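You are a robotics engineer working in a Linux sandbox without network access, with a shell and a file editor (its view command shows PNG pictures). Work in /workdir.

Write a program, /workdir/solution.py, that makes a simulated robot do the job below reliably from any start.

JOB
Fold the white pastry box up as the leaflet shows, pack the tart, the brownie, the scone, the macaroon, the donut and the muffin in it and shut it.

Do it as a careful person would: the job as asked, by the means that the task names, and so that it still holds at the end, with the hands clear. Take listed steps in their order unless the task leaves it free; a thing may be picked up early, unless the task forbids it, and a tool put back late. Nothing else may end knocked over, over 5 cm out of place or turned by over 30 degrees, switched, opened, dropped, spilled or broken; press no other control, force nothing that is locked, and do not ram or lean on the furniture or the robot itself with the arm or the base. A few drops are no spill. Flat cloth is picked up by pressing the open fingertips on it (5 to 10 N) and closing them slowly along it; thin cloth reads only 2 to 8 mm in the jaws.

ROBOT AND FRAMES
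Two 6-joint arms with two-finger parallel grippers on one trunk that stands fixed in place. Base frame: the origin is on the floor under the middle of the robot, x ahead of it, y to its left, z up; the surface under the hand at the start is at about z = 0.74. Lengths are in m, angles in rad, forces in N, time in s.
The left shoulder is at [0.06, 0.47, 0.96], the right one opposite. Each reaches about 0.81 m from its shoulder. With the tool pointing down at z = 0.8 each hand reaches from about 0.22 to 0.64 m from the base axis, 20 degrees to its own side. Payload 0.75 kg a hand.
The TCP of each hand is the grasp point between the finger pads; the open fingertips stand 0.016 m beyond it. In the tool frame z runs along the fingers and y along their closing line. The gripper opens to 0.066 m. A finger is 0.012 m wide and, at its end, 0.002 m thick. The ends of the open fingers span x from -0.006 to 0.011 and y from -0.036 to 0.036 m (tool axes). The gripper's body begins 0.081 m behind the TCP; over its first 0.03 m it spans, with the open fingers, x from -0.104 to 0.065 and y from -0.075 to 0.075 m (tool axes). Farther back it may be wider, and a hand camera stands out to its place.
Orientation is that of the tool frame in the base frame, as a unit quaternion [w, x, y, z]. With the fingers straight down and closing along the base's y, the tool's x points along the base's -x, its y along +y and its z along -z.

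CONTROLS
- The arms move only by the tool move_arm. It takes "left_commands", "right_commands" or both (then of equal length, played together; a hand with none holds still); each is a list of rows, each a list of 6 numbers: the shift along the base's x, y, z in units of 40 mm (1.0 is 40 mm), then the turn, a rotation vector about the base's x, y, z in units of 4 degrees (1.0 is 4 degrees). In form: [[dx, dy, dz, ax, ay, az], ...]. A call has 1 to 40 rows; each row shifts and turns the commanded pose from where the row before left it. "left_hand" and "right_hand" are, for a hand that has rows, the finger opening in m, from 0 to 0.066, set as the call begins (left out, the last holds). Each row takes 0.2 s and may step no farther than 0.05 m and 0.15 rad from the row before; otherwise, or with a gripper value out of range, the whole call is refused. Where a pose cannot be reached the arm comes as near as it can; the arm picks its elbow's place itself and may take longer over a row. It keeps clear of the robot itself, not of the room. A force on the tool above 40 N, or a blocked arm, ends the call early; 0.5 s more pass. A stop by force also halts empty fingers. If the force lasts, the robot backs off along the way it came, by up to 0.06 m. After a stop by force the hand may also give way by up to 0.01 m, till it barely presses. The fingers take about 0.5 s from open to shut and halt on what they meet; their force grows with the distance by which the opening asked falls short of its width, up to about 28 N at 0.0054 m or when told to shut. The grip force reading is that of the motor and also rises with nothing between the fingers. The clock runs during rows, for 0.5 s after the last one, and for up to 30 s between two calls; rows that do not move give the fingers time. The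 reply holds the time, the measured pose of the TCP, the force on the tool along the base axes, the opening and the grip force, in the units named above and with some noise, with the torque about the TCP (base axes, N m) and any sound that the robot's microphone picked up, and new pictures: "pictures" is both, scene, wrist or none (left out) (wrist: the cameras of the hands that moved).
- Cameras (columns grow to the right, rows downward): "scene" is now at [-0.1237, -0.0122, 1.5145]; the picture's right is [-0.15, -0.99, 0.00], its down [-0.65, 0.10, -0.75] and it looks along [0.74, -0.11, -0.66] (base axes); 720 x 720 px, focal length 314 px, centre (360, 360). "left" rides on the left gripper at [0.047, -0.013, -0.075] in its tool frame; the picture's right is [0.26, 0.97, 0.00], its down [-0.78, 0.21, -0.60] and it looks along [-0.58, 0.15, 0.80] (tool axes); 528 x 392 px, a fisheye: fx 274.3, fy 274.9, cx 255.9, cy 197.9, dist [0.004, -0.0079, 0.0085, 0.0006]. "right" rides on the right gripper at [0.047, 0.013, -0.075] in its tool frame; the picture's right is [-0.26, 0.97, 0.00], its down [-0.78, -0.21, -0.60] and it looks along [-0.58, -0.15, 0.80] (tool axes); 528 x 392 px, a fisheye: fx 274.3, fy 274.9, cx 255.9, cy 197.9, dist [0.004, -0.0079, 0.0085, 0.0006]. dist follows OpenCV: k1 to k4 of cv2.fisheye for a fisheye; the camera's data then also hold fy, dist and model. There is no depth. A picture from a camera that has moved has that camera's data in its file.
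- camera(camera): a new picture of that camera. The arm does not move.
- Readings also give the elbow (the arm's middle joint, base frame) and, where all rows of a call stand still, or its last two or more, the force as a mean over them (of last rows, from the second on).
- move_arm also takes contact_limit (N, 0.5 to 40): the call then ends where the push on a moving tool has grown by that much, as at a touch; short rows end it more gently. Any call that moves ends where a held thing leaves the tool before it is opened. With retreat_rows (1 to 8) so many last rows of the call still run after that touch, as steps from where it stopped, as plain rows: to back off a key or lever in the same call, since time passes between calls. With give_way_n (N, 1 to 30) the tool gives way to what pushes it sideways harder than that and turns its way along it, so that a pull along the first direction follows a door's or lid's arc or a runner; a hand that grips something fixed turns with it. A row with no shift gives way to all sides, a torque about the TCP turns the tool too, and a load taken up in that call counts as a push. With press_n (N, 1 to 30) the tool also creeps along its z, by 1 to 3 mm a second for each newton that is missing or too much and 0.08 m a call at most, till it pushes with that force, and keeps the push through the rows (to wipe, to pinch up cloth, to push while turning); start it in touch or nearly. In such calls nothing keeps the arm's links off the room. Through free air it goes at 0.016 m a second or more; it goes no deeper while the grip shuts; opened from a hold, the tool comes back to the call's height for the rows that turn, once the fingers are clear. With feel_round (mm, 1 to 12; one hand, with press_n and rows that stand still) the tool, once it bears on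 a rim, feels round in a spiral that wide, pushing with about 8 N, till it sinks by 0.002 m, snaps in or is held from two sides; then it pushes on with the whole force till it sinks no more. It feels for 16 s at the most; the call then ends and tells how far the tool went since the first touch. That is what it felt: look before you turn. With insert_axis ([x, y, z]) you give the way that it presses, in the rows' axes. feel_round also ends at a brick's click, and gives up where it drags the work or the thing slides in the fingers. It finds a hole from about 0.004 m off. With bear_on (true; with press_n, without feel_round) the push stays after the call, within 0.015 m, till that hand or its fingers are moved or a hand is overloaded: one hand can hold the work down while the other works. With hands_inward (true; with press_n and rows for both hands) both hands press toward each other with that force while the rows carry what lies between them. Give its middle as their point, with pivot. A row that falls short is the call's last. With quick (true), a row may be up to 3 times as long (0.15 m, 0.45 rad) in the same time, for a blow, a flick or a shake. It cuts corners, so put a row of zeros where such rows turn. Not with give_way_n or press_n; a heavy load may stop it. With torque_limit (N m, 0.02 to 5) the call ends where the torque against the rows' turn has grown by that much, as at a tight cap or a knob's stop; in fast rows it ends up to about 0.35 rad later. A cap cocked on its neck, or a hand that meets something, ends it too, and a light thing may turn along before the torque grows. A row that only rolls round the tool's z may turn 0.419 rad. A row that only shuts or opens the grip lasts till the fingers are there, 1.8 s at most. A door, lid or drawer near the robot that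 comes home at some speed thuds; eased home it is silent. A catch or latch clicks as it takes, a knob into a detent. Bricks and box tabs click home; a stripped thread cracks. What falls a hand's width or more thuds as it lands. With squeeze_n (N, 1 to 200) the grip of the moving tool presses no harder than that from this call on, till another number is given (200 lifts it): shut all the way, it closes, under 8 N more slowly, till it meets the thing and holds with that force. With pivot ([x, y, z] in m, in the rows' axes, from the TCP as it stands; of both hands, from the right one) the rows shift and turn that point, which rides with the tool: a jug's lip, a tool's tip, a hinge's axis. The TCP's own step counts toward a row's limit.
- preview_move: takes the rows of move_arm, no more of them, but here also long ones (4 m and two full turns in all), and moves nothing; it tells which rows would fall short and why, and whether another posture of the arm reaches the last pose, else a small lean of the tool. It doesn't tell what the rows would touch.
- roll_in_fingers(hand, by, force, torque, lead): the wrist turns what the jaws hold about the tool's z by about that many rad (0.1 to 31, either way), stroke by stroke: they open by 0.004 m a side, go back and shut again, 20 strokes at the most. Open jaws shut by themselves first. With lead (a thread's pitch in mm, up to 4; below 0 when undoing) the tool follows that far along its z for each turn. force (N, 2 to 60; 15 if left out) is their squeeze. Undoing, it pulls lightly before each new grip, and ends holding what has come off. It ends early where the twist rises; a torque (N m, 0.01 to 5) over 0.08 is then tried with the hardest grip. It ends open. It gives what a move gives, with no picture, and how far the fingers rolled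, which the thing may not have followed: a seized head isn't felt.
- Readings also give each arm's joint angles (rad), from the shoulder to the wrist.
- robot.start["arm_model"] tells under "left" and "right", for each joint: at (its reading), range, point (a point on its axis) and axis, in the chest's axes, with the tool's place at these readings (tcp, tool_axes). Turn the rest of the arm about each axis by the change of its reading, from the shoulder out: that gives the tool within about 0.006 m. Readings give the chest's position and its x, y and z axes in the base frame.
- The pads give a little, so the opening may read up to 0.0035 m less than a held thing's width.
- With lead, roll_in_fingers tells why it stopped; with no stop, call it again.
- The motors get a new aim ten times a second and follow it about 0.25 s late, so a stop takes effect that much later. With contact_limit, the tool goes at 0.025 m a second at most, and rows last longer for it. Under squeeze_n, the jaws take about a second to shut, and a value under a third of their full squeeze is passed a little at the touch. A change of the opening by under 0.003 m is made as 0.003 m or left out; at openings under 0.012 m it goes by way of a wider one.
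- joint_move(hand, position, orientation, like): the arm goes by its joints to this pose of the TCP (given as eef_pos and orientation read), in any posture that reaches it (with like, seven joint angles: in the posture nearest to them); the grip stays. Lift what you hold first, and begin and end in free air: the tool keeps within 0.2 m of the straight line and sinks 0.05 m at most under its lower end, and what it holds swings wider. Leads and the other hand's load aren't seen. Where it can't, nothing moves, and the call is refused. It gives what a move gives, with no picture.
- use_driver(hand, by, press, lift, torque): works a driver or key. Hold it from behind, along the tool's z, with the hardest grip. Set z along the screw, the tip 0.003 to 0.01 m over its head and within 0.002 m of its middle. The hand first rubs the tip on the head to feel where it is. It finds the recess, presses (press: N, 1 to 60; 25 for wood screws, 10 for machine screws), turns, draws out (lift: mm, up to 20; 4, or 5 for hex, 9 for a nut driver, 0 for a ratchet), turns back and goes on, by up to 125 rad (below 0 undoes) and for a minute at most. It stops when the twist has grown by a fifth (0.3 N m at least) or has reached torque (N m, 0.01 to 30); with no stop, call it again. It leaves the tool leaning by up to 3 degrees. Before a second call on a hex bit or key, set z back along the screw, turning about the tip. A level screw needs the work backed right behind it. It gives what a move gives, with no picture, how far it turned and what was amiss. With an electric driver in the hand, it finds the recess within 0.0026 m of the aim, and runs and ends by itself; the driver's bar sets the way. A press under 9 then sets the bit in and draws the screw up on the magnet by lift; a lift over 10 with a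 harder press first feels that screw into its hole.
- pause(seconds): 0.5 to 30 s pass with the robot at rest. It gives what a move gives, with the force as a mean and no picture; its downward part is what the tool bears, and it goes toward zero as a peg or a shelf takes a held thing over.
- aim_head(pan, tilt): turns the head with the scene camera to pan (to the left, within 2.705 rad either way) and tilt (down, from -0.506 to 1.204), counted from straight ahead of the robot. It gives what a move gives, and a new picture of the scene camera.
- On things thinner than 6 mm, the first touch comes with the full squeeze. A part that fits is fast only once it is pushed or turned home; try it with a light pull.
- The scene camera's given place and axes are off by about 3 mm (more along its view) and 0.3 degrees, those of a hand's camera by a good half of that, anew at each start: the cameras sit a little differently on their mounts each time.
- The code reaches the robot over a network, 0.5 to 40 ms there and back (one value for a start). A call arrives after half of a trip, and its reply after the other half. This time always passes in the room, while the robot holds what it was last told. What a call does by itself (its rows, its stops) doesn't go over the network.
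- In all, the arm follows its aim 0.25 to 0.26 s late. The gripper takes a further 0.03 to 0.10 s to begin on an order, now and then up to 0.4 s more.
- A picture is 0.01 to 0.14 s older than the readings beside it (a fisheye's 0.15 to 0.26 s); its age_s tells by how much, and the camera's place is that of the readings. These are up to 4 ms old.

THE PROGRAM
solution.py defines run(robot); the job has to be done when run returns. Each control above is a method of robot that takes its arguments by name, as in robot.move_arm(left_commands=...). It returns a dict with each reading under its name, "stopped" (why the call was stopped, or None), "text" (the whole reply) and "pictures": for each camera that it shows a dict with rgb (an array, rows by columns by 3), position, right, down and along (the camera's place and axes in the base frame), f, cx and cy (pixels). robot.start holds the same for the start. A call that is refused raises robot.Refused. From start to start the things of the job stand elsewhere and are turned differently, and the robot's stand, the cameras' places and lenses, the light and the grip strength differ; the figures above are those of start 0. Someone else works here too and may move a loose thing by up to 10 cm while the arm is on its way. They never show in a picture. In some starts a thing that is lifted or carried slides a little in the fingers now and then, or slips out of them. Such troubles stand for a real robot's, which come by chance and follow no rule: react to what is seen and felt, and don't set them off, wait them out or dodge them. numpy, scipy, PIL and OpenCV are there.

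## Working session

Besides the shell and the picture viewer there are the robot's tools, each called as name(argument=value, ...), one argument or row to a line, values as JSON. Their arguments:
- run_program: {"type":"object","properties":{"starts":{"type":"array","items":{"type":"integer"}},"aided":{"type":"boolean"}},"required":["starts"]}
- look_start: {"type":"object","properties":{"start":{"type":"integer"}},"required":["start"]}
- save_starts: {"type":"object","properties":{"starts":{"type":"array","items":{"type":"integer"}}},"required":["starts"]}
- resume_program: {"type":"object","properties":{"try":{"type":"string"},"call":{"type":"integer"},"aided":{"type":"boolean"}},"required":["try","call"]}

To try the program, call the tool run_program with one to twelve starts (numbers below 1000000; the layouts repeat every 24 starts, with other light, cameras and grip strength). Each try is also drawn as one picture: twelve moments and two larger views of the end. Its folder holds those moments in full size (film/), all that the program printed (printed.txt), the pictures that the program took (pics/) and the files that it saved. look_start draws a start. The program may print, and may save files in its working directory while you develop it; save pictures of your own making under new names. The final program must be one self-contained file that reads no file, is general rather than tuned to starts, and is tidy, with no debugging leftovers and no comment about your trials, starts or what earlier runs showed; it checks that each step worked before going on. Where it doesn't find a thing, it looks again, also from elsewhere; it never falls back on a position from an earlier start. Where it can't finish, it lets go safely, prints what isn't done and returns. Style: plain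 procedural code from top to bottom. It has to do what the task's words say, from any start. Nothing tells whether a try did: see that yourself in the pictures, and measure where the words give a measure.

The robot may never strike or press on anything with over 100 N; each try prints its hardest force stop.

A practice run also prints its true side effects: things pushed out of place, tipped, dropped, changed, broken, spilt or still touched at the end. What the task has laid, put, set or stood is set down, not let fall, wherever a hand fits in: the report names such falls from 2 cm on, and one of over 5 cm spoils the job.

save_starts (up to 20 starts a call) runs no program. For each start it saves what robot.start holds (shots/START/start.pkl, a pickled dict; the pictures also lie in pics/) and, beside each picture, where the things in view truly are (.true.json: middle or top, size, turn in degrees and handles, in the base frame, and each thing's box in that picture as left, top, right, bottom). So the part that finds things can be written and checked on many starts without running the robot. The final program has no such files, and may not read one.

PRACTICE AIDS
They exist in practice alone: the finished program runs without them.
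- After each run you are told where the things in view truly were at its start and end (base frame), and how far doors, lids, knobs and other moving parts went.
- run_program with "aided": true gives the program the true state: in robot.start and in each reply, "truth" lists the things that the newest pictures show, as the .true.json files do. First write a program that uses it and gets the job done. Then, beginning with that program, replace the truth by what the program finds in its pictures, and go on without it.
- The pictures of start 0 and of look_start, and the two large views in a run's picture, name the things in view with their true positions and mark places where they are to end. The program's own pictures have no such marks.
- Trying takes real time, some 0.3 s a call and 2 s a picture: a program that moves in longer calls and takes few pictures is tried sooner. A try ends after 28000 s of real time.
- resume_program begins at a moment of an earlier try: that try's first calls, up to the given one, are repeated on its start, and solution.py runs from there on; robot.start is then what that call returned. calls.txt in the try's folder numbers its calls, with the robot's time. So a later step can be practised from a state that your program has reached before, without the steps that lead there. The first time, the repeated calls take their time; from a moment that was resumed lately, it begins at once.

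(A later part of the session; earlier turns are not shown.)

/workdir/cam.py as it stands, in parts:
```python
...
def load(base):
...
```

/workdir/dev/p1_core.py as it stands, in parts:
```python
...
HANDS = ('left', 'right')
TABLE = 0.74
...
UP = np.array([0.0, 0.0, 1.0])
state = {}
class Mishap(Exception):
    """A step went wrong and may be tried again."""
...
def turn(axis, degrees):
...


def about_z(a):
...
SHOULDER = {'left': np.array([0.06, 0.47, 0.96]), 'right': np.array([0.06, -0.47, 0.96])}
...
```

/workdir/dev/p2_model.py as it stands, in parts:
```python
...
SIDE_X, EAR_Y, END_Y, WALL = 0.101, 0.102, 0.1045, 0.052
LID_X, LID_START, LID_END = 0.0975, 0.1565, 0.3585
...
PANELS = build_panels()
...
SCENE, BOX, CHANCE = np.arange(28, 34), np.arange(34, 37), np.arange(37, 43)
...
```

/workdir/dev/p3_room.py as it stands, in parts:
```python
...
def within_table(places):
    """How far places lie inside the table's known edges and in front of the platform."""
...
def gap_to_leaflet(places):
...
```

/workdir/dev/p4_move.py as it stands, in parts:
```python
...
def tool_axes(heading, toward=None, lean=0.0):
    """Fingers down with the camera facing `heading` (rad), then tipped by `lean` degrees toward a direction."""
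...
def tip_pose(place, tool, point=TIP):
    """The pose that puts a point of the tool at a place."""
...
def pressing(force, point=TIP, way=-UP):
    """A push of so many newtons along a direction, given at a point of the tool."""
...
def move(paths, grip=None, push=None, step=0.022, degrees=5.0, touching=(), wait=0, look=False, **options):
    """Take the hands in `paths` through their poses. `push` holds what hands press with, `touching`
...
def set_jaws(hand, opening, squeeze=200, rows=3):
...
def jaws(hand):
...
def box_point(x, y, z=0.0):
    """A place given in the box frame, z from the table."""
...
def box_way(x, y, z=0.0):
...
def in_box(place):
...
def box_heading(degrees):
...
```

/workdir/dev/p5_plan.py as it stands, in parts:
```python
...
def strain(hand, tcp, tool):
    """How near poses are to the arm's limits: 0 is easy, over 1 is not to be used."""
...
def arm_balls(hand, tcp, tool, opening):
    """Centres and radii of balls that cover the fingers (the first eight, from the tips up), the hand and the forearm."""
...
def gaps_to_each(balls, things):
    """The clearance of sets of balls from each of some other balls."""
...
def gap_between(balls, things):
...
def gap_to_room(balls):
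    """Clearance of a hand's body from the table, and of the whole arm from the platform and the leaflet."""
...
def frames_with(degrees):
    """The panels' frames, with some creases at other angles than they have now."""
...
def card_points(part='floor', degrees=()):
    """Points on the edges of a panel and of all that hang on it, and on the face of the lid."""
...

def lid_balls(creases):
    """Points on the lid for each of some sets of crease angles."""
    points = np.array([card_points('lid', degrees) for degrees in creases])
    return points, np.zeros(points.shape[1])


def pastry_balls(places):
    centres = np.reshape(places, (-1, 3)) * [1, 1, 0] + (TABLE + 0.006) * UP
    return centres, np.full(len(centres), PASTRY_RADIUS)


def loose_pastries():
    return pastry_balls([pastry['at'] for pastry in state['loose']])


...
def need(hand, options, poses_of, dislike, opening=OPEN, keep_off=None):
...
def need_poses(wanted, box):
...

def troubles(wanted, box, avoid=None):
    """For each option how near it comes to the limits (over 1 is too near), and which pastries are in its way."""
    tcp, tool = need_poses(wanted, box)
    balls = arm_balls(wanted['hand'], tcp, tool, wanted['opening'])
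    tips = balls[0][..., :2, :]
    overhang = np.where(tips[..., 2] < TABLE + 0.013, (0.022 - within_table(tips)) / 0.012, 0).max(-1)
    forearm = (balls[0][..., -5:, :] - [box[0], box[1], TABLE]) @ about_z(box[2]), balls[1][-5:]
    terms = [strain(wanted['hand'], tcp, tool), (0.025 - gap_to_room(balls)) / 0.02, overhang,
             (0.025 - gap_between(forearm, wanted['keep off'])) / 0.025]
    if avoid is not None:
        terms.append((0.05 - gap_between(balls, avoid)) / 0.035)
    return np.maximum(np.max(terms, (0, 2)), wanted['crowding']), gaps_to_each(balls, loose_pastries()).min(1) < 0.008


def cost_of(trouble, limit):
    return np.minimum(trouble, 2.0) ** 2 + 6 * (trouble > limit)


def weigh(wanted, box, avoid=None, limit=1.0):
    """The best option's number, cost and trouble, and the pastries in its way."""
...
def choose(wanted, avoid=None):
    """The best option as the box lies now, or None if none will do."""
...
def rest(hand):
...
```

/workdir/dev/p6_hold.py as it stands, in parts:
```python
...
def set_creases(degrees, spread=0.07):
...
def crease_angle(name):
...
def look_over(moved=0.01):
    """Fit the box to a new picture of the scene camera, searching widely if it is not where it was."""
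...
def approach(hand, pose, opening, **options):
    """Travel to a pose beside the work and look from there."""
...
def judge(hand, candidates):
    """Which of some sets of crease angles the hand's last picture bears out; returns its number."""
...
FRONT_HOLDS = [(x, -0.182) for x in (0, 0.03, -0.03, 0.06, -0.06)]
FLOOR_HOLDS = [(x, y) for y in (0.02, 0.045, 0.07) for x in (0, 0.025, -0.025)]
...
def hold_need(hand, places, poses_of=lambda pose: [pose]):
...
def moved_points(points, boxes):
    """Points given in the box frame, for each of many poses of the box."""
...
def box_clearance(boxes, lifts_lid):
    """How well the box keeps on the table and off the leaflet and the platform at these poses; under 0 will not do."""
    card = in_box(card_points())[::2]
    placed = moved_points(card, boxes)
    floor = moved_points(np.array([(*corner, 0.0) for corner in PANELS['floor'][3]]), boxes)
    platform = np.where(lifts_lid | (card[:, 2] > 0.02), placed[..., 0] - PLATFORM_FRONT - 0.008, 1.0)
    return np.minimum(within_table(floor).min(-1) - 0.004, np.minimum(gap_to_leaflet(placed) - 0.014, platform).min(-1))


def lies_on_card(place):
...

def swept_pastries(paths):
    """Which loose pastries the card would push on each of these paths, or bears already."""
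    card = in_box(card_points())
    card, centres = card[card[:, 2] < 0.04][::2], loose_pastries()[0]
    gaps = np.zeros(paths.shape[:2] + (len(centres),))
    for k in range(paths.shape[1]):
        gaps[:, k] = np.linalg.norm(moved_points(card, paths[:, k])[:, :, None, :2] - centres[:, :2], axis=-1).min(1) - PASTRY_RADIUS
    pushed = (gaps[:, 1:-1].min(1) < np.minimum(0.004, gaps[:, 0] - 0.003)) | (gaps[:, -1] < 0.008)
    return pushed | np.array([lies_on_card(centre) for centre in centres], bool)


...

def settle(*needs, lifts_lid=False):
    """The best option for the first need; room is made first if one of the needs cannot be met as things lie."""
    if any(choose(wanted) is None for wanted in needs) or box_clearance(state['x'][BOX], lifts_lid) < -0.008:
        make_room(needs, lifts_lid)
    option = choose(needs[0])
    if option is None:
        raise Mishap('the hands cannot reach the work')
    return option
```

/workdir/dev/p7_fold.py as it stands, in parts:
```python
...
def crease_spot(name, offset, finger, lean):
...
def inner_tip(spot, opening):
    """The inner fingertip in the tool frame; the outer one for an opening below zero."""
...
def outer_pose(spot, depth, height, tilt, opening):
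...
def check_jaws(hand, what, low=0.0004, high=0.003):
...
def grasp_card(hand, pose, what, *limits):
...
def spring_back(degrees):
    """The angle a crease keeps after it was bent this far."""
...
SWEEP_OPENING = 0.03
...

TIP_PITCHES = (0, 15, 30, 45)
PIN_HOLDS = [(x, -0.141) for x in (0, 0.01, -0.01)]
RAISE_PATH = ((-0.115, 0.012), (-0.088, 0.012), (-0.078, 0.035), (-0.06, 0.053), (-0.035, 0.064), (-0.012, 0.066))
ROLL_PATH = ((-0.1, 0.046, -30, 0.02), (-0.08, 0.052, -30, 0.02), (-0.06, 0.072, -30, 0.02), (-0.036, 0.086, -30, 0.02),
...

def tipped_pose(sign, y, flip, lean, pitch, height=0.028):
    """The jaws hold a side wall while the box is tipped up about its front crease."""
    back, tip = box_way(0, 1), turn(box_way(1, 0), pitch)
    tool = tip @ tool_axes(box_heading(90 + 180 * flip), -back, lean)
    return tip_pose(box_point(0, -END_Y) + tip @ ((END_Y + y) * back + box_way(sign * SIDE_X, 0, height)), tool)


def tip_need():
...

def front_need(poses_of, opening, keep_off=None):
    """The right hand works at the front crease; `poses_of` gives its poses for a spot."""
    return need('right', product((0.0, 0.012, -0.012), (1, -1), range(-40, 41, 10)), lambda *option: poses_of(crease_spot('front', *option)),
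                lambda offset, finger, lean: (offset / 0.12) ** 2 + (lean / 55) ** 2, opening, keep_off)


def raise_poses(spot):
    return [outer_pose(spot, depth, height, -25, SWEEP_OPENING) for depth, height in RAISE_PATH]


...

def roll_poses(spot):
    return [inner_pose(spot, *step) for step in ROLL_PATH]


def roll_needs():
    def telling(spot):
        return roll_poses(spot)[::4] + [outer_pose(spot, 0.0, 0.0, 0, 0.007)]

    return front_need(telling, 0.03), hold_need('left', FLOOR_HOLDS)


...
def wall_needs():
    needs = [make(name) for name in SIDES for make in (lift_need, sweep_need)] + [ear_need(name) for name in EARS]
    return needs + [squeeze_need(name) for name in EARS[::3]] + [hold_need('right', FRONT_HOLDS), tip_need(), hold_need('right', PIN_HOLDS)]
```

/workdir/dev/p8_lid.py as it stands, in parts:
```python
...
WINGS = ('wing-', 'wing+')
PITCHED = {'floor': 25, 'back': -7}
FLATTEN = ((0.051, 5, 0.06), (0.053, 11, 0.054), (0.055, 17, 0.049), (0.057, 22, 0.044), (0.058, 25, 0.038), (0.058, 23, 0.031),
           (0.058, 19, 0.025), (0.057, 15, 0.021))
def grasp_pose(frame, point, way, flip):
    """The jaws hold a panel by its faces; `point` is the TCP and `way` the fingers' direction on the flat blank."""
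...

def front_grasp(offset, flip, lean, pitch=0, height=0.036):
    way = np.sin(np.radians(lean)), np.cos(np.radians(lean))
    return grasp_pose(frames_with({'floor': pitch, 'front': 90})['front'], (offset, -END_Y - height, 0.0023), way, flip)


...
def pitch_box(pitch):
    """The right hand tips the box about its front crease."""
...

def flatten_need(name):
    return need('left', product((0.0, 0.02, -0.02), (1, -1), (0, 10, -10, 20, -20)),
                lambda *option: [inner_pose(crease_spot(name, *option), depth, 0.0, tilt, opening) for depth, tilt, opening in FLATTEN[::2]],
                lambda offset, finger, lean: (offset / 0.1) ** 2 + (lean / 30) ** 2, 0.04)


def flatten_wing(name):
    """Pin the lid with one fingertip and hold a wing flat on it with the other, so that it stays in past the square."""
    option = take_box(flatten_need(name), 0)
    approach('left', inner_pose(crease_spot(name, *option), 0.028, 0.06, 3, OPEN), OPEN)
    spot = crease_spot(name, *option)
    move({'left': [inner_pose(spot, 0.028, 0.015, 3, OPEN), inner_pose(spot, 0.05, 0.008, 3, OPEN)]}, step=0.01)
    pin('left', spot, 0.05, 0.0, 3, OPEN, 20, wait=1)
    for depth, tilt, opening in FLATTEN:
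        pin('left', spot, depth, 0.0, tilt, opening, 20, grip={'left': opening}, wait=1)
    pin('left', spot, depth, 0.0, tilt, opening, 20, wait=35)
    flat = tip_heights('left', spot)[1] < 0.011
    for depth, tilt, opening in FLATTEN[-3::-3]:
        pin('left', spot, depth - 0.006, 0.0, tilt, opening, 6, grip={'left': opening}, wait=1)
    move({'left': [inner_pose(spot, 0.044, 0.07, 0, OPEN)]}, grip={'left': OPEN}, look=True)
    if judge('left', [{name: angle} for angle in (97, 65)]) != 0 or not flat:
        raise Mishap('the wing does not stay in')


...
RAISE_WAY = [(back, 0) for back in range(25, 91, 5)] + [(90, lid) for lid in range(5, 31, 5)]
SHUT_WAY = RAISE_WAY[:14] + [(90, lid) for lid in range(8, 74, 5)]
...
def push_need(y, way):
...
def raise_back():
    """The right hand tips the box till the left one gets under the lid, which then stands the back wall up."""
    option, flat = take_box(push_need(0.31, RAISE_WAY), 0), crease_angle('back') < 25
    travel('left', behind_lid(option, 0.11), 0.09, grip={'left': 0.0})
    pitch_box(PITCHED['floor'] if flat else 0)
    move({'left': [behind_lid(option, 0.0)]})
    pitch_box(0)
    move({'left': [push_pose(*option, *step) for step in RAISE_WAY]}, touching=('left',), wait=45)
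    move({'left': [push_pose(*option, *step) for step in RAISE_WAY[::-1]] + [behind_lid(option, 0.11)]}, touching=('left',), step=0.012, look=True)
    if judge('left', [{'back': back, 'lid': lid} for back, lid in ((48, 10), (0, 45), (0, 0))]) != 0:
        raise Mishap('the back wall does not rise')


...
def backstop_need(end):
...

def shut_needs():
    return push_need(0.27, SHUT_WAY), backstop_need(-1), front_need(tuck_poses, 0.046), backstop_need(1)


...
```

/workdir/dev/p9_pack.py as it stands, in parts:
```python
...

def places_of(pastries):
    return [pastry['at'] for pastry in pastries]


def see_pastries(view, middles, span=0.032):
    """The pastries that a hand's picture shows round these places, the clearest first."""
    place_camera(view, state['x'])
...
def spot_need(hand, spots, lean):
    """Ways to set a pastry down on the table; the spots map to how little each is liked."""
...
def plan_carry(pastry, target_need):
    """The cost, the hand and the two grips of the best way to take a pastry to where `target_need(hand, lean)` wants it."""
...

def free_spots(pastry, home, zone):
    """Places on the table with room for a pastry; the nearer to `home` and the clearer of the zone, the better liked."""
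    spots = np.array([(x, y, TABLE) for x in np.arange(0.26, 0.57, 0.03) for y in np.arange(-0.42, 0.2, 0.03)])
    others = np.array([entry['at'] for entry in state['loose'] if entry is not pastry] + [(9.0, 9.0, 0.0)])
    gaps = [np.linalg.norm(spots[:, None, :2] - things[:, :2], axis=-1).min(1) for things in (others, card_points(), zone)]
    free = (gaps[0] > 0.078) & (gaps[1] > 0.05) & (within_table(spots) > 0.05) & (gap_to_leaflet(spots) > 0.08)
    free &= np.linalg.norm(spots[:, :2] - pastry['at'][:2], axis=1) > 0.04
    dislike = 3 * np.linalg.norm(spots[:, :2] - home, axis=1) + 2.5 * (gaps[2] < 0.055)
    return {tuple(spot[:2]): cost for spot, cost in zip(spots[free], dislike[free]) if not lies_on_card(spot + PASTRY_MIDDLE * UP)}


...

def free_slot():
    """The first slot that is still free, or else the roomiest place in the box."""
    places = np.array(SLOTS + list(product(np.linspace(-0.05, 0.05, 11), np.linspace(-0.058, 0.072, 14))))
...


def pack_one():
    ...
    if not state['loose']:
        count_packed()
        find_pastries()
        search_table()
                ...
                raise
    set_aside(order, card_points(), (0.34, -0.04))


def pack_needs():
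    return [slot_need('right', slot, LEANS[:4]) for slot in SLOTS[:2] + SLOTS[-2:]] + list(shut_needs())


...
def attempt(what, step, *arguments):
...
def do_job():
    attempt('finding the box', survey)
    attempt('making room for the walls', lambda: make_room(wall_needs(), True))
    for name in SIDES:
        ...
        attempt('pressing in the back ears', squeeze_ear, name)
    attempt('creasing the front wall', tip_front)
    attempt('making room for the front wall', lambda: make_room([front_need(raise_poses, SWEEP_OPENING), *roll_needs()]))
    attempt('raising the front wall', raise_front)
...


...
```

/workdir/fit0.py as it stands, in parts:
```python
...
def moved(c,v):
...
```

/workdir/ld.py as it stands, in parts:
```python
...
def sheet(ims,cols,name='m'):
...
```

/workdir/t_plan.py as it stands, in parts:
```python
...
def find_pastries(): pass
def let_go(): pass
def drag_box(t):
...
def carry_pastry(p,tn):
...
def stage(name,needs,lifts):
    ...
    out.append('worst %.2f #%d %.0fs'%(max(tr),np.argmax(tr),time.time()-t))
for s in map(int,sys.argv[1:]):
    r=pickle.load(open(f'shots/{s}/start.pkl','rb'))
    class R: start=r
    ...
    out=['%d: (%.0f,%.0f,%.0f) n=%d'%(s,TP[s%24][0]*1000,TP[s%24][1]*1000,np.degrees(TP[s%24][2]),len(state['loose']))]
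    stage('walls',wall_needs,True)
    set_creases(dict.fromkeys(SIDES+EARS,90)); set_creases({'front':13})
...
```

```bash
cd /workdir; export OMP_NUM_THREADS=1 OPENBLAS_NUM_THREADS=1; (timeout 550 python t_plan.py $(seq 0 11) > /tmp/a.txt 2>&1 &  timeout 550 python t_plan.py $(seq 12 23) > /tmp/b.txt 2>&1; wait); cat /tmp/a.txt /tmp/b.txt | tr -d '\n' | sed -E 's/ +/ /g; s/([0-9]+: \()/\n\1/g; s/ [0-9]+s//g; s/worst //g; s/drag//g'; echo
```

```text
0: (470,203,12) n=6 walls (430,260,-2) 0.84 #6 front (380,140,13) 0.74 #1 lid (418,60,-2) 0.54 #1 pack scR0(38,-24)c0.1 muR20(53,-33)c0.8 (380,-20,-7) 0.80 #1 maR30:c1.1 scR20:c1.2 doR0:c0.7 brR0:c0.8 taR0:c0.7 muR0:c0.7
1: (389,153,-1) n=6 walls (430,260,-2) 0.84 #6 front (405,100,28) 0.42 #1 lid (405,40,-2) 0.52 #6 pack scR0(35,-24)c0.2 (380,-20,-7) 0.80 #1 doR10:c0.8 scR20:c1.2 brR0:c0.7 maR10:c0.7 muR30:c1.6 taR0:c0.7
2: (336,240,37) n=6 walls taR40(56,-0)c4.5 maR10(56,-27)c0.6 scR10(47,-18)c2.9 scR0(44,-15)c2.9 scR0(47,-18)c2.9 scR0(44,-15)c2.9 scR0(47,-18)c2.9 scR0(44,-15)c2.9 scR0(47,-18)c2.9 MISHAP pastries stay in the way 3.94 #1 front doR30(56,-18)c0.9 (355,60,18) 0.20 #2 lid brR30(47,-9)c3.5 brR10(41,-12)c3.1 brR10(47,-9)c3.1 brR10(41,-12)c3.0 brR10(47,-9)c3.1 brR10(41,-12)c3.0 brR10(47,-9)c3.1 brR10(41,-12)c3.0 brR10(47,-9)c3.1 MISHAP pastries stay in the way 2.59 #0 pack brR10(41,-12)c3.0 brR10(47,-9)c3.1 brR10(41,-12)c3.0 brR10(47,-9)c3.1 brR10(41,-12)c3.0 brR10(47,-9)c3.1 brR10(41,-12)c3.0 brR10(47,-9)c3.1 brR10(41,-12)c3.0 MISHAP pastries stay in the way 1.52 #1 brR20:c1.2 taL40:c1.9 scR10:c0.7 doR30:c1.1 muL40:c2.1 maR20:c0.9
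3: (394,227,-14) n=6 walls (430,260,-2) 0.84 #6 front (368,160,3) 0.59 #1 lid (380,40,-2) 0.60 #6 pack maR0(38,-27)c0.2 doR10(47,-24)c0.4 (380,-20,-7) 0.80 #1 muR20:c1.3 doR20:c1.0 maR0:c0.7 brR10:c0.8 taR0:c0.7 scR0:c0.7
4: (428,92,12) n=6 walls (405,240,-12) 0.65 #6 front (368,80,13) 0.17 #2 lid (393,40,-2) 0.56 #6 pack (380,-20,-2) 0.80 #1 scR10:c0.9 doR20:c1.1 taR0:c0.7 brR30:c1.2 maR0:c0.7 muR0:c0.7
5: (415,226,-4) n=6 walls (430,260,-2) 0.84 #6 front (368,120,3) 0.65 #1 lid (393,40,-2) 0.56 #6 pack (405,0,-7) 0.89 #0 scR20:c1.1 maR30:c1.9 muR0:c0.7 taR10:c1.3 doR0:c0.7 brR0:c0.8
6: (446,142,20) n=6 walls (430,260,-2) 0.84 #6 front (405,60,28) 0.10 #0 lid (393,40,-2) 0.56 #6 pack taR10(47,-27)c0.3 (380,-20,-7) 0.80 #1 scR10:c0.9 brR20:c1.4 doR20:c0.9 taR10:c0.7 muR10:c0.7 maR0:c0.7
7: (426,95,-5) n=6 walls (430,260,-2) 0.84 #6 front (393,80,13) 0.33 #1 lid (393,40,-2) 0.56 #6 pack (380,20,-12) 0.89 #0 maR20:c1.2 scR30:c1.3 brR0:c0.9 doR20:c0.9 muR0:c0.7 taR0:c0.7
8: (292,146,32) n=6 walls taR10(47,-18)c2.9 scR0(41,-12)c2.9 scR10(44,-9)c3.1 scR10(41,-12)c2.9 scR10(44,-9)c3.1 scR10(41,-12)c2.9 scR10(44,-9)c3.1 scR10(41,-12)c2.9 scR10(44,-9)c3.1 MISHAP pastries stay in the way 3.41 #2 front (305,140,13) 0.49 #1 lid scL40(56,18)c2.3 maR30(47,-9)c3.7 maR10(41,-12)c3.0 maR0(38,-9)c3.0 maR0(41,-12)c2.9 maR0(38,-9)c3.0 maR0(41,-12)c2.9 maR0(38,-9)c3.0 maR0(41,-12)c2.9 MISHAP pastries stay in the way 2.60 #3 pack maR0(38,-9)c3.0 maR0(41,-12)c2.9 maR0(38,-9)c3.0 maR0(41,-12)c2.9 maR0(38,-9)c3.0 maR0(41,-12)c2.9 maR0(38,-9)c3.0 maR0(41,-12)c2.9 maR0(38,-9)c3.0 MISHAP pastries stay in the way 3.10 #1 maL20:c2.0 scL20:c0.9 muL40:c1.3 taR40:c1.7 doR10:c0.8 brR50(35,-3)c1.7 brL20:c0.9
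9: (385,83,-27) n=6 walls (405,260,-12) 0.63 #1 front (330,80,18) 0.21 #2 lid (393,40,-2) 0.56 #6 pack (393,-20,-7) 0.84 #1 scR10:c1.1 muR20:c1.1 doR0:c0.7 brR10:c1.0 maR0:c0.7 taR0:c0.7
10: (393,232,11) n=6 walls (430,260,-2) 0.84 #6 front (355,140,3) 0.78 #1 lid (393,40,-2) 0.56 #6 pack (355,40,-2) 0.91 #1 scR20:c1.0 taL30:c1.4 doR40:c1.9 brR30:c1.5 maR0:c0.7 muR10:c0.7
11: (371,166,2) n=6 walls (405,240,-12) 0.70 #1 front (330,100,18) 0.15 #1 lid (393,40,-2) 0.56 #6 pack (380,20,-2) 0.89 #0 scR20:c1.0 taR30:c1.4 maR20:c0.8 muR10:c1.2 brR0:c0.8 doR0:c0.7
12: (385,108,6) n=6 walls (418,260,-12) 0.79 #1 front (380,80,13) 0.23 #1 lid (393,40,-2) 0.56 #6 pack (393,-20,-2) 0.86 #1 scR10:c0.9 doR20:c1.1 taR0:c0.7 brR0:c1.1 maR0:c0.7 muR20:c0.9
13: (409,182,-9) n=6 walls (430,260,-2) 0.84 #6 front (405,160,23) 0.77 #1 lid (405,80,3) 0.64 #6 pack taR10(47,-27)c0.3 (368,20,-2) 0.89 #0 doR20:c1.3 maR30:c1.2 brR0:c0.7 scR10:c1.0 taR0:c0.7 muR10:c0.7
14: (391,209,13) n=6 walls (405,240,-12) 0.65 #6 front (355,80,38) 0.26 #2 lid (380,60,-2) 0.62 #6 pack taR0(47,-24)c0.3 (380,-20,-7) 0.80 #1 scR10:c0.8 doR20:c1.2 maR0:c0.9 brR0:c0.8 taR0:c0.7 muR0:c0.7
15: (287,179,38) n=6 walls scR10(53,-21)c0.6 brR50(47,-12)c4.1 brR10(44,-9)c3.2 brR10(47,-15)c2.9 brR0(44,-12)c3.0 brR0(47,-15)c2.9 brR0(44,-12)c3.0 brR0(47,-15)c2.9 brR0(44,-12)c3.0 MISHAP pastries stay in the way 2.15 #8 front (330,120,13) 0.36 #1 lid taR0(38,-6)c3.1 brR0(47,-15)c2.9 taR0(41,-9)c3.0 brR10(50,-12)c3.1 taR0(38,-6)c3.1 brR10(47,-15)c3.0 taR0(41,-9)c3.0 brR10(50,-12)c3.1 taR0(38,-6)c3.1 MISHAP pastries stay in the way 2.60 #3 pack taR0(41,-9)c3.0 taR0(38,-6)c3.1 taR0(41,-9)c3.0 taR0(38,-6)c3.1 taR0(41,-9)c3.0 taR0(38,-6)c3.1 taR0(41,-9)c3.0 taR0(38,-6)c3.1 taR0(41,-9)c3.0 MISHAP pastries stay in the way 2.97 #1 maL20:c1.2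 taL30:c1.3 doL30:c1.3 scR40:c1.7 brR10:c0.8 muR30:c1.5
16: (429,152,-30) n=6 walls brR10(44,-21)c0.3 (430,260,-2) 0.84 #6 front (368,120,3) 0.65 #1 lid (393,40,-2) 0.56 #6 pack (380,20,-12) 0.89 #0 doR20:c1.5 taR30:c1.3 muR10:c0.7 brR10:c0.8 maR0:c0.7 scR20:c0.8
17: (455,141,-6) n=6 walls (443,200,23) 1.98 #6 front (455,120,28) 0.65 #1 lid (418,40,-2) 0.55 #1 pack scR0(44,-33)c0.3 muR10(53,-27)c0.5 doR10(38,-15)c3.1 doR0(41,-12)c3.0 doR10(38,-15)c2.9 doR0(41,-12)c3.0 doR10(38,-15)c2.9 doR0(41,-12)c3.0 doR10(38,-15)c2.9 MISHAP pastries stay in the way 2.62 #1 doR40:c1.7 brR50:c2.4 taR10:c0.9 maR30:c1.0 muR0:c0.7 scR10:c0.9
18: (449,155,-1) n=6 walls (443,200,23) 1.98 #6 front (455,140,38) 0.76 #1 lid (418,80,3) 0.60 #6 pack taR0(47,-21)c0.3 maR0(35,-21)c2.7 muR10(41,-15)c3.0 muR0(38,-12)c2.9 muR0(41,-15)c2.8 muR0(38,-12)c2.9 muR0(41,-15)c2.8 muR0(38,-12)c2.9 muR0(41,-15)c2.8 MISHAP pastries stay in the way 3.08 #1 muR10(35,-9)c0.2 muL30:c1.3 maR0(35,-9)c0.2 maL30:c1.1 doR20:c1.2 taR40:c1.7 brR10:c0.8 scR20:c1.5
19: (378,148,-0) n=6 walls (418,260,-12) 0.73 #1 front (393,120,23) 0.49 #1 lid (393,40,-2) 0.56 #6 pack muR0(41,-30)c0.2 (380,0,3) 0.79 #0 taR10:c1.0 brR30:c1.6 doR0:c0.7 scR10:c1.2 muR0:c0.7 maR10:c0.7
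20: (451,160,-18) n=6 walls (430,260,-2) 0.84 #6 front (368,140,3) 0.77 #1 lid (393,40,-2) 0.56 #6 pack doR10(41,-21)c0.3 (380,20,-2) 0.89 #0 scR20:c1.1 doR30:c1.3 muR20:c0.8 brR30:c1.3 taR0:c0.7 maR0:c0.8
21: (404,92,13) n=6 walls (405,240,-12) 0.65 #6 front (368,80,18) 0.19 #1 lid (393,40,-2) 0.56 #6 pack (380,-20,-7) 0.80 #1 maR10:c0.8 brR20:c1.0 muR0:c0.7 doR10:c0.7 taR0:c0.7 scR20:c1.3
22: (496,199,-19) n=6 walls (443,200,23) 1.98 #6 front muR20(44,-21)c0.6 (455,100,33) 0.48 #1 lid (518,80,13) 0.51 #1 pack scR0(38,-27)c0.0 taR10(50,-27)c0.4 (418,-20,3) 0.87 #0 muR10:c0.8 doR40:c1.4 scR0:c0.7 taR10:c0.9 brR0:c0.8 maR30:c1.6
23: (297,200,73) n=6 walls maR20(56,-24)c0.7 brR30(50,-18)c3.4 muL30(41,-6)c3.4 muR10(44,-12)c3.0 muR0(41,-9)c3.0 muR0(44,-12)c3.0 muR0(41,-9)c3.0 muR0(44,-12)c3.0 muR0(41,-9)c3.0 MISHAP pastries stay in the way 2.15 #8 front (318,140,28) 0.40 #1 lid muL30(56,15)c2.0 (443,-20,18) 1.52 #0 pack 1.07 #1 brR10:c1.1 maR50:c1.5 muL20:c2.3 taR30:c1.2 MISHAP a pastry cannot be moved out of the way
```

```bash
cd /workdir; cat >> ld.py <<'E'
def plot(extra=(),size=440):
    k=size/0.95
    px=lambda p:(int((0.62-p[1])*k*0.85),int((0.85-p[0])*k*0.85+20))
    X,Y=np.meshgrid(np.arange(int(size*0.72)),np.arange(size),indexing='ij')
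    P=np.dstack([0.85-(X-20)/k/0.85,0.62-Y/k/0.85,0*X+TABLE+0.001])
    im=np.where((within_table(P)>0)[...,None],[200,170,120],[60,60,60]).astype(np.uint8)
    im[gap_to_leaflet(P)<0.002]=(120,160,230)
    for pts,c in extra:
        for p in pts: cv2.circle(im,px(p),1,c,-1)
    for p in card_points(): cv2.circle(im,px(p),1,(255,255,255),-1)
    for p in state['loose']: cv2.circle(im,px(p['at']),int(0.025*k*0.85),(200,40,40),-1)
    for h in HANDS:
        for r in (0.56,0.68): cv2.circle(im,px(SHOULDER[h]),int(r*k*0.85),(0,120,0),1)
    return im
E
cat > t_plot.py <<'E'
src=open('/workdir/t_plan.py').read()
exec(src[:src.index("    stage('walls'")].replace("for s in map","ims=[]\nfor s in map")+"    ims.append(plot())\n")
sheet(ims,3)
E
python t_plot.py 2 8 15 23 17 18
```

```text
(no output)
```

View /workdir/pics/m.png

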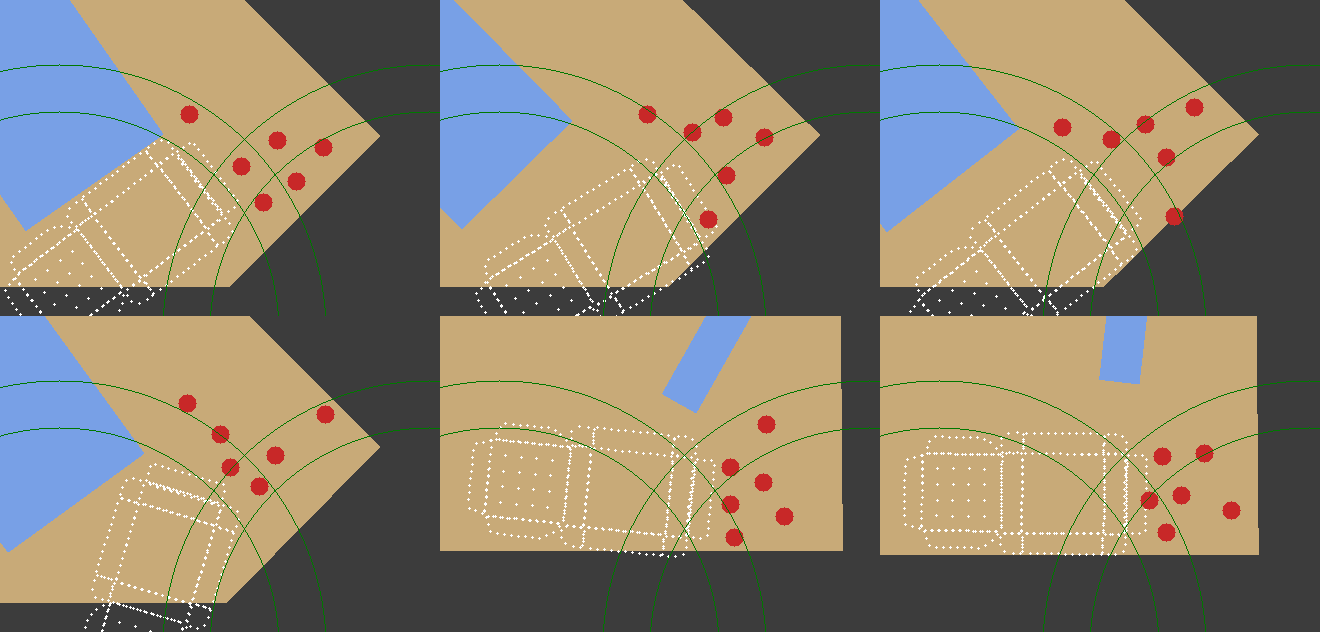

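```bash
cd /workdir
python - <<'P'
def sub(f,a,b):
    s=open(f).read(); assert s.count(a)==1,(f,a,s.count(a)); open(f,'w').write(s.replace(a,b))
def between(f,a,b,new):
    s=open(f).read(); i=s.index(a); j=s.index(b,i) if b else len(s); open(f,'w').write(s[:i]+new+s[j:])
f='/workdir/dev/p5_plan.py'
between(f,'def lid_balls','def pastry_balls','')
between(f,'def troubles(','def cost_of','''def troubles(wanted, box, avoid=None):
    """For each option how near it comes to the limits (over 1 is too near), and which pastries are in its way."""
    tcp, tool = need_poses(wanted, box)
    balls = arm_balls(wanted['hand'], tcp, tool, wanted['opening'])
    tips = balls[0][..., :2, :]
    overhang = np.where(tips[..., 2] < TABLE + 0.013, (0.022 - within_table(tips)) / 0.012, 0).max(-1)
    forearm = (balls[0][..., -5:, :] - [box[0], box[1], TABLE]) @ about_z(box[2]), balls[1][-5:]
    terms = [strain(wanted['hand'], tcp, tool), (0.025 - gap_to_room(balls)) / 0.02, overhang,
             (0.025 - gap_between(forearm, wanted['keep off'])) / 0.025]
    if avoid is not None:
        terms.append((0.05 - gap_between(balls, avoid)) / 0.035)
    trouble = np.maximum(np.max(terms, (0, 2)), wanted['crowding'])
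    if 'lid' in wanted:
        lid = wanted['lid'] @ about_z(box[2]).T + [box[0], box[1], TABLE]
        trouble = np.maximum(trouble, (0.025 - gap_to_room((lid, np.zeros(lid.shape[1])))) / 0.02)
    return trouble, gaps_to_each(balls, loose_pastries()).min(1) < 0.006


''')
sub(f,'''def loose_pastries():
    return pastry_balls([pastry['at'] for pastry in state['loose']])''','''def places_of(pastries):
    return [pastry['at'] for pastry in pastries]


def loose_pastries():
    return pastry_balls(places_of(state['loose']))''')
f='/workdir/dev/p6_hold.py'
sub(f,"within_table(floor).min(-1) - 0.004","within_table(floor).min(-1) + 0.02")
between(f,'def swept_pastries','def settle','''def swept_places(paths, places, margin=0.0):
    """At which of some places the card would push a pastry on each of these paths, or bears it already."""
    card, centres = in_box(card_points()), pastry_balls(places)[0]
    card, gaps = card[card[:, 2] < 0.04][::2], np.zeros(paths.shape[:2] + (len(centres),))
    for k in range(paths.shape[1]):
        gaps[:, k] = np.linalg.norm(moved_points(card, paths[:, k])[:, :, None, :2] - centres[:, :2], axis=-1).min(1)
    gaps -= PASTRY_RADIUS + margin
    pushed = (gaps[:, 1:-1].min(1) < np.minimum(0.002, gaps[:, 0] - 0.003)) | (gaps[:, -1] < 0.006)
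    return pushed | np.array([lies_on_card(centre) for centre in centres], bool)


def best_place(needs, lifts_lid, stuck):
    """The way to the pose of the box that suits these needs best, and the pastries that are in the way there.
    Those marked as stuck cannot be moved."""
    now, fees = state['x'][BOX].copy(), np.where(stuck, 12.0, 1.2)
    grid = np.meshgrid(np.arange(0.28, 0.53, 0.0125), np.arange(-0.04, 0.33, 0.02), np.radians(np.arange(-12, 49, 5)))
    boxes = np.vstack([now, np.stack(grid, -1).reshape(-1, 3)])
    boxes = boxes[box_clearance(boxes, lifts_lid) >= 0]
    paths = now + np.linspace(0, 1, 6)[:, None] * (boxes - now)[:, None]
    paths = paths[box_clearance(paths[:, 1:-1], False).min(1) > min(0.0, box_clearance(now, False)) - 0.012]
    if not len(paths):
        raise Mishap('there is no room for the box')
    swept, way = swept_places(paths, places_of(state['loose'])), np.linalg.norm((paths[:, -1] - now) * [1, 1, 0.1], axis=1)
    toll = 0.4 * (way > 0) + 1.5 * way
    bound = toll + swept @ fees
    for wanted in needs:
        for k in np.flatnonzero(bound < bound.min() + 24):
            trouble = np.maximum(strain(wanted['hand'], *need_poses(wanted, paths[k, -1])).max(1), wanted['crowding'])
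            bound[k] += (cost_of(trouble, 0.88) + wanted['dislike']).min()
    best = (np.inf, None, None)
    for k in np.argsort(bound)[:400]:
        if bound[k] >= best[0]:
            break
        weighed = [weigh(wanted, paths[k, -1], limit=0.88) for wanted in needs]
        blocked = np.any([swept[k]] + [entry[3] for entry in weighed], 0)
        best = min(best, (toll[k] + blocked @ fees + sum(entry[1] for entry in weighed), k, blocked), key=lambda b: b[0])
    return paths[best[1]], best[2]


def in_the_way(needs, path, places):
    """At which places a pastry would hinder the box on this path, or the hands at its end."""
    hindering = swept_places(path[None], places, 0.008)[0]
    for wanted in needs:
        tcp, tool = (part[weigh(wanted, path[-1], limit=0.88)[0]] for part in need_poses(wanted, path[-1]))
        hindering |= gaps_to_each(arm_balls(wanted['hand'], tcp, tool, wanted['opening']), pastry_balls(places)).min(0) < 0.014
    return hindering


def make_room(needs, lifts_lid=False):
    """Slide the box to where the hands can meet these needs; pastries in the way are set aside first."""
    let_go()
    find_pastries()
    stuck = np.zeros(len(state['loose']), bool)
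    for _ in range(14):
        path, blocked = best_place(needs, lifts_lid, stuck)
        if not (blocked & ~stuck).any():
            break
        spots = free_spots()
        if set_aside([state['loose'][k] for k in np.flatnonzero(blocked)], spots, in_the_way(needs, path, spots), (0.38, -0.26)):
            find_pastries()
            stuck = np.zeros(len(state['loose']), bool)
        else:
            stuck |= blocked
    if blocked.any():
        raise Mishap('pastries stay in the way')
    drag_box(path[-1])


''')
f='/workdir/dev/p9_pack.py'
sub(f,'''def places_of(pastries):
    return [pastry['at'] for pastry in pastries]


''','')
between(f,'def free_spots','def free_slot','''def free_spots():
    """Places on the table that are clear of the box and of the leaflet."""
    spots = np.array([(x, y, TABLE) for x in np.arange(0.26, 0.65, 0.022) for y in np.arange(-0.42, 0.22, 0.022)])
    spots = spots[(within_table(spots) > 0.04) & (gap_to_leaflet(spots) > 0.06)]
    return spots[~swept_places(np.tile(state['x'][BOX], (1, 3, 1)), spots, 0.012)[0]]


def set_aside(pastries, spots, hindering, home):
    """Take one of these pastries to a spot near `home` where it does not hinder, or at least a good way toward
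    `home`, from where the other hand can go on. Returns whether that was possible."""
    away = np.linalg.norm(spots[:, :2] - home, axis=1)
    for hinders, pastry in product((False, True), sorted(pastries, key=lambda entry: np.linalg.norm(entry['at'][:2] - home))):
        others = np.array([entry['at'] for entry in state['loose'] if entry is not pastry] + [(9.0, 9.0, 0.0)])
        room = np.linalg.norm(spots[:, None, :2] - others[:, :2], axis=-1).min(1)
        useful = away < np.linalg.norm(pastry['at'][:2] - home) - 0.08 if hinders else ~hindering
        dislike = 3 * away + np.clip((0.085 - room) / 0.03, 0, None)
        liked = {tuple(spots[k, :2]): dislike[k] for k in np.flatnonzero(useful & (room > 0.064))}
        if liked and np.isfinite(plan_carry(pastry, lambda hand, lean: spot_need(hand, liked, lean))[0]):
            placed = carry_pastry(pastry, lambda hand, lean: spot_need(hand, liked, lean))
            state['loose'].append(placed)
            return True
    return False


''')
sub(f,"    set_aside(order, card_points(), (0.34, -0.04))\n","""    spots = free_spots()
    if not set_aside(order, spots, np.ones(len(spots), bool), (0.34, -0.04)):
        raise Mishap('no hand can take a pastry to the box')
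""")
sub(f,"make_room(wall_needs(), True)","make_room(wall_needs())")
sub(f,"    attempt('creasing the front wall', tip_front)\n","")
sub(f,"make_room([front_need(raise_poses, SWEEP_OPENING), *roll_needs()])","make_room(raise_needs() + roll_needs())")
f='/workdir/dev/p7_fold.py'
between(f,'TIP_PITCHES =','RAISE_PATH =','FRONT_LIFT = 12\n')
sub(f,"(-0.035, 0.064), (-0.012, 0.066))","(-0.035, 0.064), (-0.002, 0.066))")
between(f,'def tipped_pose','def front_need','''def turned_pose(pose, pivot, swing):
    return pivot + swing @ (pose[0] - pivot), swing @ pose[1]


def side_grasp(sign, y, flip, lean, lift, height=0.028):
    """The jaws hold a side wall while the box's front is lifted by so many degrees about its back crease."""
    pose = tip_pose(box_point(sign * SIDE_X, y, height), tool_axes(box_heading(90 + 180 * flip), box_way(0, -1), lean))
    return turned_pose(pose, box_point(0, END_Y), turn(box_way(-1, 0), lift))


''')
between(f,'def raise_poses','def roll_poses','''def raise_poses(spot, path=RAISE_PATH):
    rise = 2 * END_Y * np.sin(np.radians(FRONT_LIFT))
    return [outer_pose(spot, depth + 0.004, height + rise, -25, SWEEP_OPENING) for depth, height in path]


def raise_needs():
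    grasp = need('left', product((-1, 1), (0.0, 0.025), (0, 1), (25, 15, 35)),
                 lambda *option: [side_grasp(*option, lift) for lift in (0, FRONT_LIFT)],
                 lambda sign, y, flip, lean: ((lean - 25) / 40) ** 2 + 4 * y, 0.01)
    return [front_need(raise_poses, SWEEP_OPENING), grasp]


def raise_front():
    """The left hand lifts the box's front by a side wall; the right one gets a finger under the front wall and stands it up."""
    needs = raise_needs()
    option, grasp = settle(*needs), choose(needs[1])
    approach('left', side_grasp(*grasp, 0, 0.07), 0.04)
    grasp_card('left', side_grasp(*grasp, 0), 'the side wall')
    state['arm']['left']['holds'] = 'wall'
    approach('right', raise_poses(crease_spot('front', *option), [(-0.125, 0.02)])[0], SWEEP_OPENING)
    spot = crease_spot('front', *option)
    poses = raise_poses(spot)
    move({'right': raise_poses(spot, [(-0.125, 0.012)])})
    move({'left': [side_grasp(*grasp, lift) for lift in (4, 8, FRONT_LIFT)]}, step=0.008, touching=('left',))
    move({'right': poses[:2]}, step=0.008, touching=('right',))
    move({'right': poses[2:]}, push={'right': pressing(2, inner_tip(spot, -SWEEP_OPENING), spot['inward'])}, step=0.008, wait=8)
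    move({'right': raise_poses(spot, ((-0.03, 0.085), (-0.06, 0.11), (-0.1, 0.11)))})
    move({'left': [side_grasp(*grasp, lift) for lift in (8, 4, 0)]}, step=0.008, touching=('left',))
    set_jaws('left', 0.03)
    state['arm']['left']['holds'] = None
    move({'left': [side_grasp(*grasp, 0, 0.08)]})
    move({'right': raise_poses(spot, [(-0.11, 0.07)])}, look=True)
    if judge('right', [{'front': angle} for angle in (36, 18, 0)]) != 0:
        raise Mishap('the front wall stays down')


''')
sub(f,"    return front_need(telling, 0.03), hold_need('left', FLOOR_HOLDS)","    return [front_need(telling, 0.03), hold_need('left', FLOOR_HOLDS)]")
sub(f," + [hold_need('right', FRONT_HOLDS), tip_need(), hold_need('right', PIN_HOLDS)]"," + [hold_need('right', FRONT_HOLDS)]")
f='/workdir/dev/p8_lid.py'
sub(f,"PITCHED = {'floor': 25, 'back': -7}\n","PITCH, DROOP = 25, -7\n")
between(f,'def front_grasp','def flatten_need','''def tipped(pose, pitch, swing):
    """Where a pose goes when the box is tipped up about its front crease and swung about the middle of that."""
    return turned_pose(pose, box_point(0, -END_Y), turn(UP, swing) @ turn(box_way(1, 0), pitch))


def front_grasp(offset, flip, lean, height=0.036):
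    way = np.sin(np.radians(lean)), np.cos(np.radians(lean))
    return grasp_pose(frames_with({'floor': 0, 'front': 90})['front'], (offset, -END_Y - height, 0.0023), way, flip)


def grasp_need():
    return need('right', product((0.0, -0.03, -0.06, 0.03), (1, -1), range(-40, 41, 10)),
                lambda *option: [tipped(front_grasp(*option), *stance) for stance in ((0, 0), (PITCH, 0), (40, -10))],
                lambda offset, flip, lean: (offset / 0.15) ** 2 + (lean / 60) ** 2, 0.01)


def tip_box(pitch, swing=0):
    """The right hand tips the box up about its front crease, and swings it while it is up."""
    (pose, box), (pitch_now, swing_now), poses = state['grasp'], state['stance'], []
    if (pitch, swing) == state['stance']:
        return
    high, state['x'][BOX], state['stance'] = max(pitch, pitch_now), box, (pitch, swing)
    for start, end in (((pitch_now, swing_now), (high, swing_now)), ((high, swing_now), (high, swing)), ((high, swing), (pitch, swing))):
        poses += [tipped(pose, *stance) for stance in np.linspace(start, end, int(np.abs(np.subtract(end, start)).max() / 3) + 2)[1:]]
    state['x'][BOX] = np.r_[tipped((box_point(0, 0), np.eye(3)), 0, swing)[0][:2], box[2] + np.radians(swing)]
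    set_creases({'floor': pitch, 'back': DROOP if pitch else 0}, 0.05 if pitch else 0.002)
    move({'right': poses}, touching=('right',), wait=1)


def take_box(need_of, *arguments):
    """Hold the box by its front wall; returns the best option for what the left hand wants to do then."""
    if state['arm']['right']['holds']:
        tip_box(state['stance'][0])
    if not state['arm']['right']['holds'] or choose(need_of(*arguments)) is None:
        let_go()
        option = settle(grasp_need(), need_of(*arguments), lifts_lid=True)
        rest('left')
        approach('right', front_grasp(*option, 0.085), 0.03)
        grasp_card('right', front_grasp(*option), 'the front wall', 0.003, 0.009)
        state['arm']['right']['holds'], state['stance'] = 'box', (0, 0)
        state['grasp'] = (front_grasp(*option), state['x'][BOX].copy())
    check_jaws('right', 'the front wall', 0.003, 0.009)
    wanted = need_of(*arguments)
    return wanted['options'][weigh(wanted, state['x'][BOX])[0]]


def rim_grasp(name, flip, angle, back=0.0, creases=()):
    """The jaws hold a wing by its far end, or the flap by its middle, with the fingers pointing along the lid."""
    side = PANELS[name][2][0]
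    point = (side * (LID_X + 0.031), back + (0.342 if side else 0.402), 0.0)
    return grasp_pose(frames_with({**dict(creases), name: angle})[name], point, (0, -1), flip)


def rim_need(name):
    creases = {'floor': 0, 'back': DROOP}

    def poses_of(pitch, swing, flip):
        steps = ((0, 0.05), (0, 0), (45, 0), (90, 0), (130, 0), (72, 0.07))
        return [tipped(rim_grasp(name, flip, *step, creases), pitch, swing) for step in steps]

    wanted = need('left', product((PITCH, 32, 40), (0, -10, -20, -30, 10), (1, -1)), poses_of,
                  lambda pitch, swing, flip: ((pitch - PITCH) / 30) ** 2 + (swing / 35) ** 2, 0.01)
    lid = card_points('lid', creases)[::3]
    wanted['lid'] = in_box([[tipped((point, np.eye(3)), *option[:2])[0] for point in lid] for option in wanted['options']])
    return wanted


def fold_rim(name):
    """Take a wing or the flap by its faces and turn it up, well past the square."""
    (*stance, flip), most = take_box(rim_need, name), 135 if name == 'flap' else 125
    if tuple(stance) != state['stance']:
        rest('left')
    tip_box(*stance)
    look_over()
    start = np.clip(crease_angle(name), 0, 75)
    approach('left', rim_grasp(name, flip, start, 0.05), 0.05, height=0.2)
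    grasp_card('left', rim_grasp(name, flip, start), 'the rim of the lid')
    move({'left': [rim_grasp(name, flip, angle) for angle in np.arange(most, start, -6)[::-1]]}, degrees=8.2, touching=('left',), wait=1)
    held = jaws('left')[0] > 0.0004
    move({'left': [rim_grasp(name, flip, angle) for angle in np.linspace(most, 72, 10)[1:]]}, degrees=8.2, touching=('left',))
    set_jaws('left', 0.025)
    move({'left': [rim_grasp(name, flip, 72, 0.07)]}, look=not held)
    set_creases({name: spring_back(most) + 2})
    folded = held or judge('left', [{name: angle} for angle in (65, 40, 20, 0)]) == 0
    if stance[1]:
        rest('left')
    if not folded:
        raise Mishap('the rim of the lid slipped out of the jaws')


''')
sub(f,"    option = take_box(flatten_need(name), 0)\n","    option = take_box(flatten_need, name)\n    tip_box(0)\n")
sub(f,"take_box(push_need(0.31, RAISE_WAY), 0), crease_angle('back') < 25\n","take_box(push_need, 0.31, RAISE_WAY), crease_angle('back') < 25\n    tip_box(0)\n")
sub(f,"pitch_box(PITCHED['floor'] if flat else 0)","tip_box(PITCH + 1 if flat else 0)")
sub(f,"    pitch_box(0)\n    move({'left': [push_pose","    tip_box(0)\n    move({'left': [push_pose")
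sub(f,"    return push_need(0.27, SHUT_WAY), backstop_need(-1), front_need(tuck_poses, 0.046), backstop_need(1)","    return [push_need(0.27, SHUT_WAY), backstop_need(-1), front_need(tuck_poses, 0.046), backstop_need(1)]")
f='/workdir/dev/p9_pack.py'
sub(f,"pitch_box(0)","tip_box(0)"); sub(f,"list(shut_needs())","shut_needs()")
P
python - <<'P'
import json,glob
for s in (2,5,17,18,22):
    T=json.load(open(f'/workdir/shots/{s}/pics/000_scene.true.json'))['things']
    print(s,[ {k:t[k] for k in t if k!='box'} for t in T if 'leaflet' in t['name']])
P
python t_room.py 2>&1 | head -3
```

```text
2 []
5 []
17 []
18 []
22 []
Traceback (most recent call last):
  File "/workdir/t_room.py", line 11, in <module>
    start_estimate(); state['x'][BOX]=TP[s]; v=make_view(r,'scene'); a,b=find_room(v); f=state['leaflet']
```

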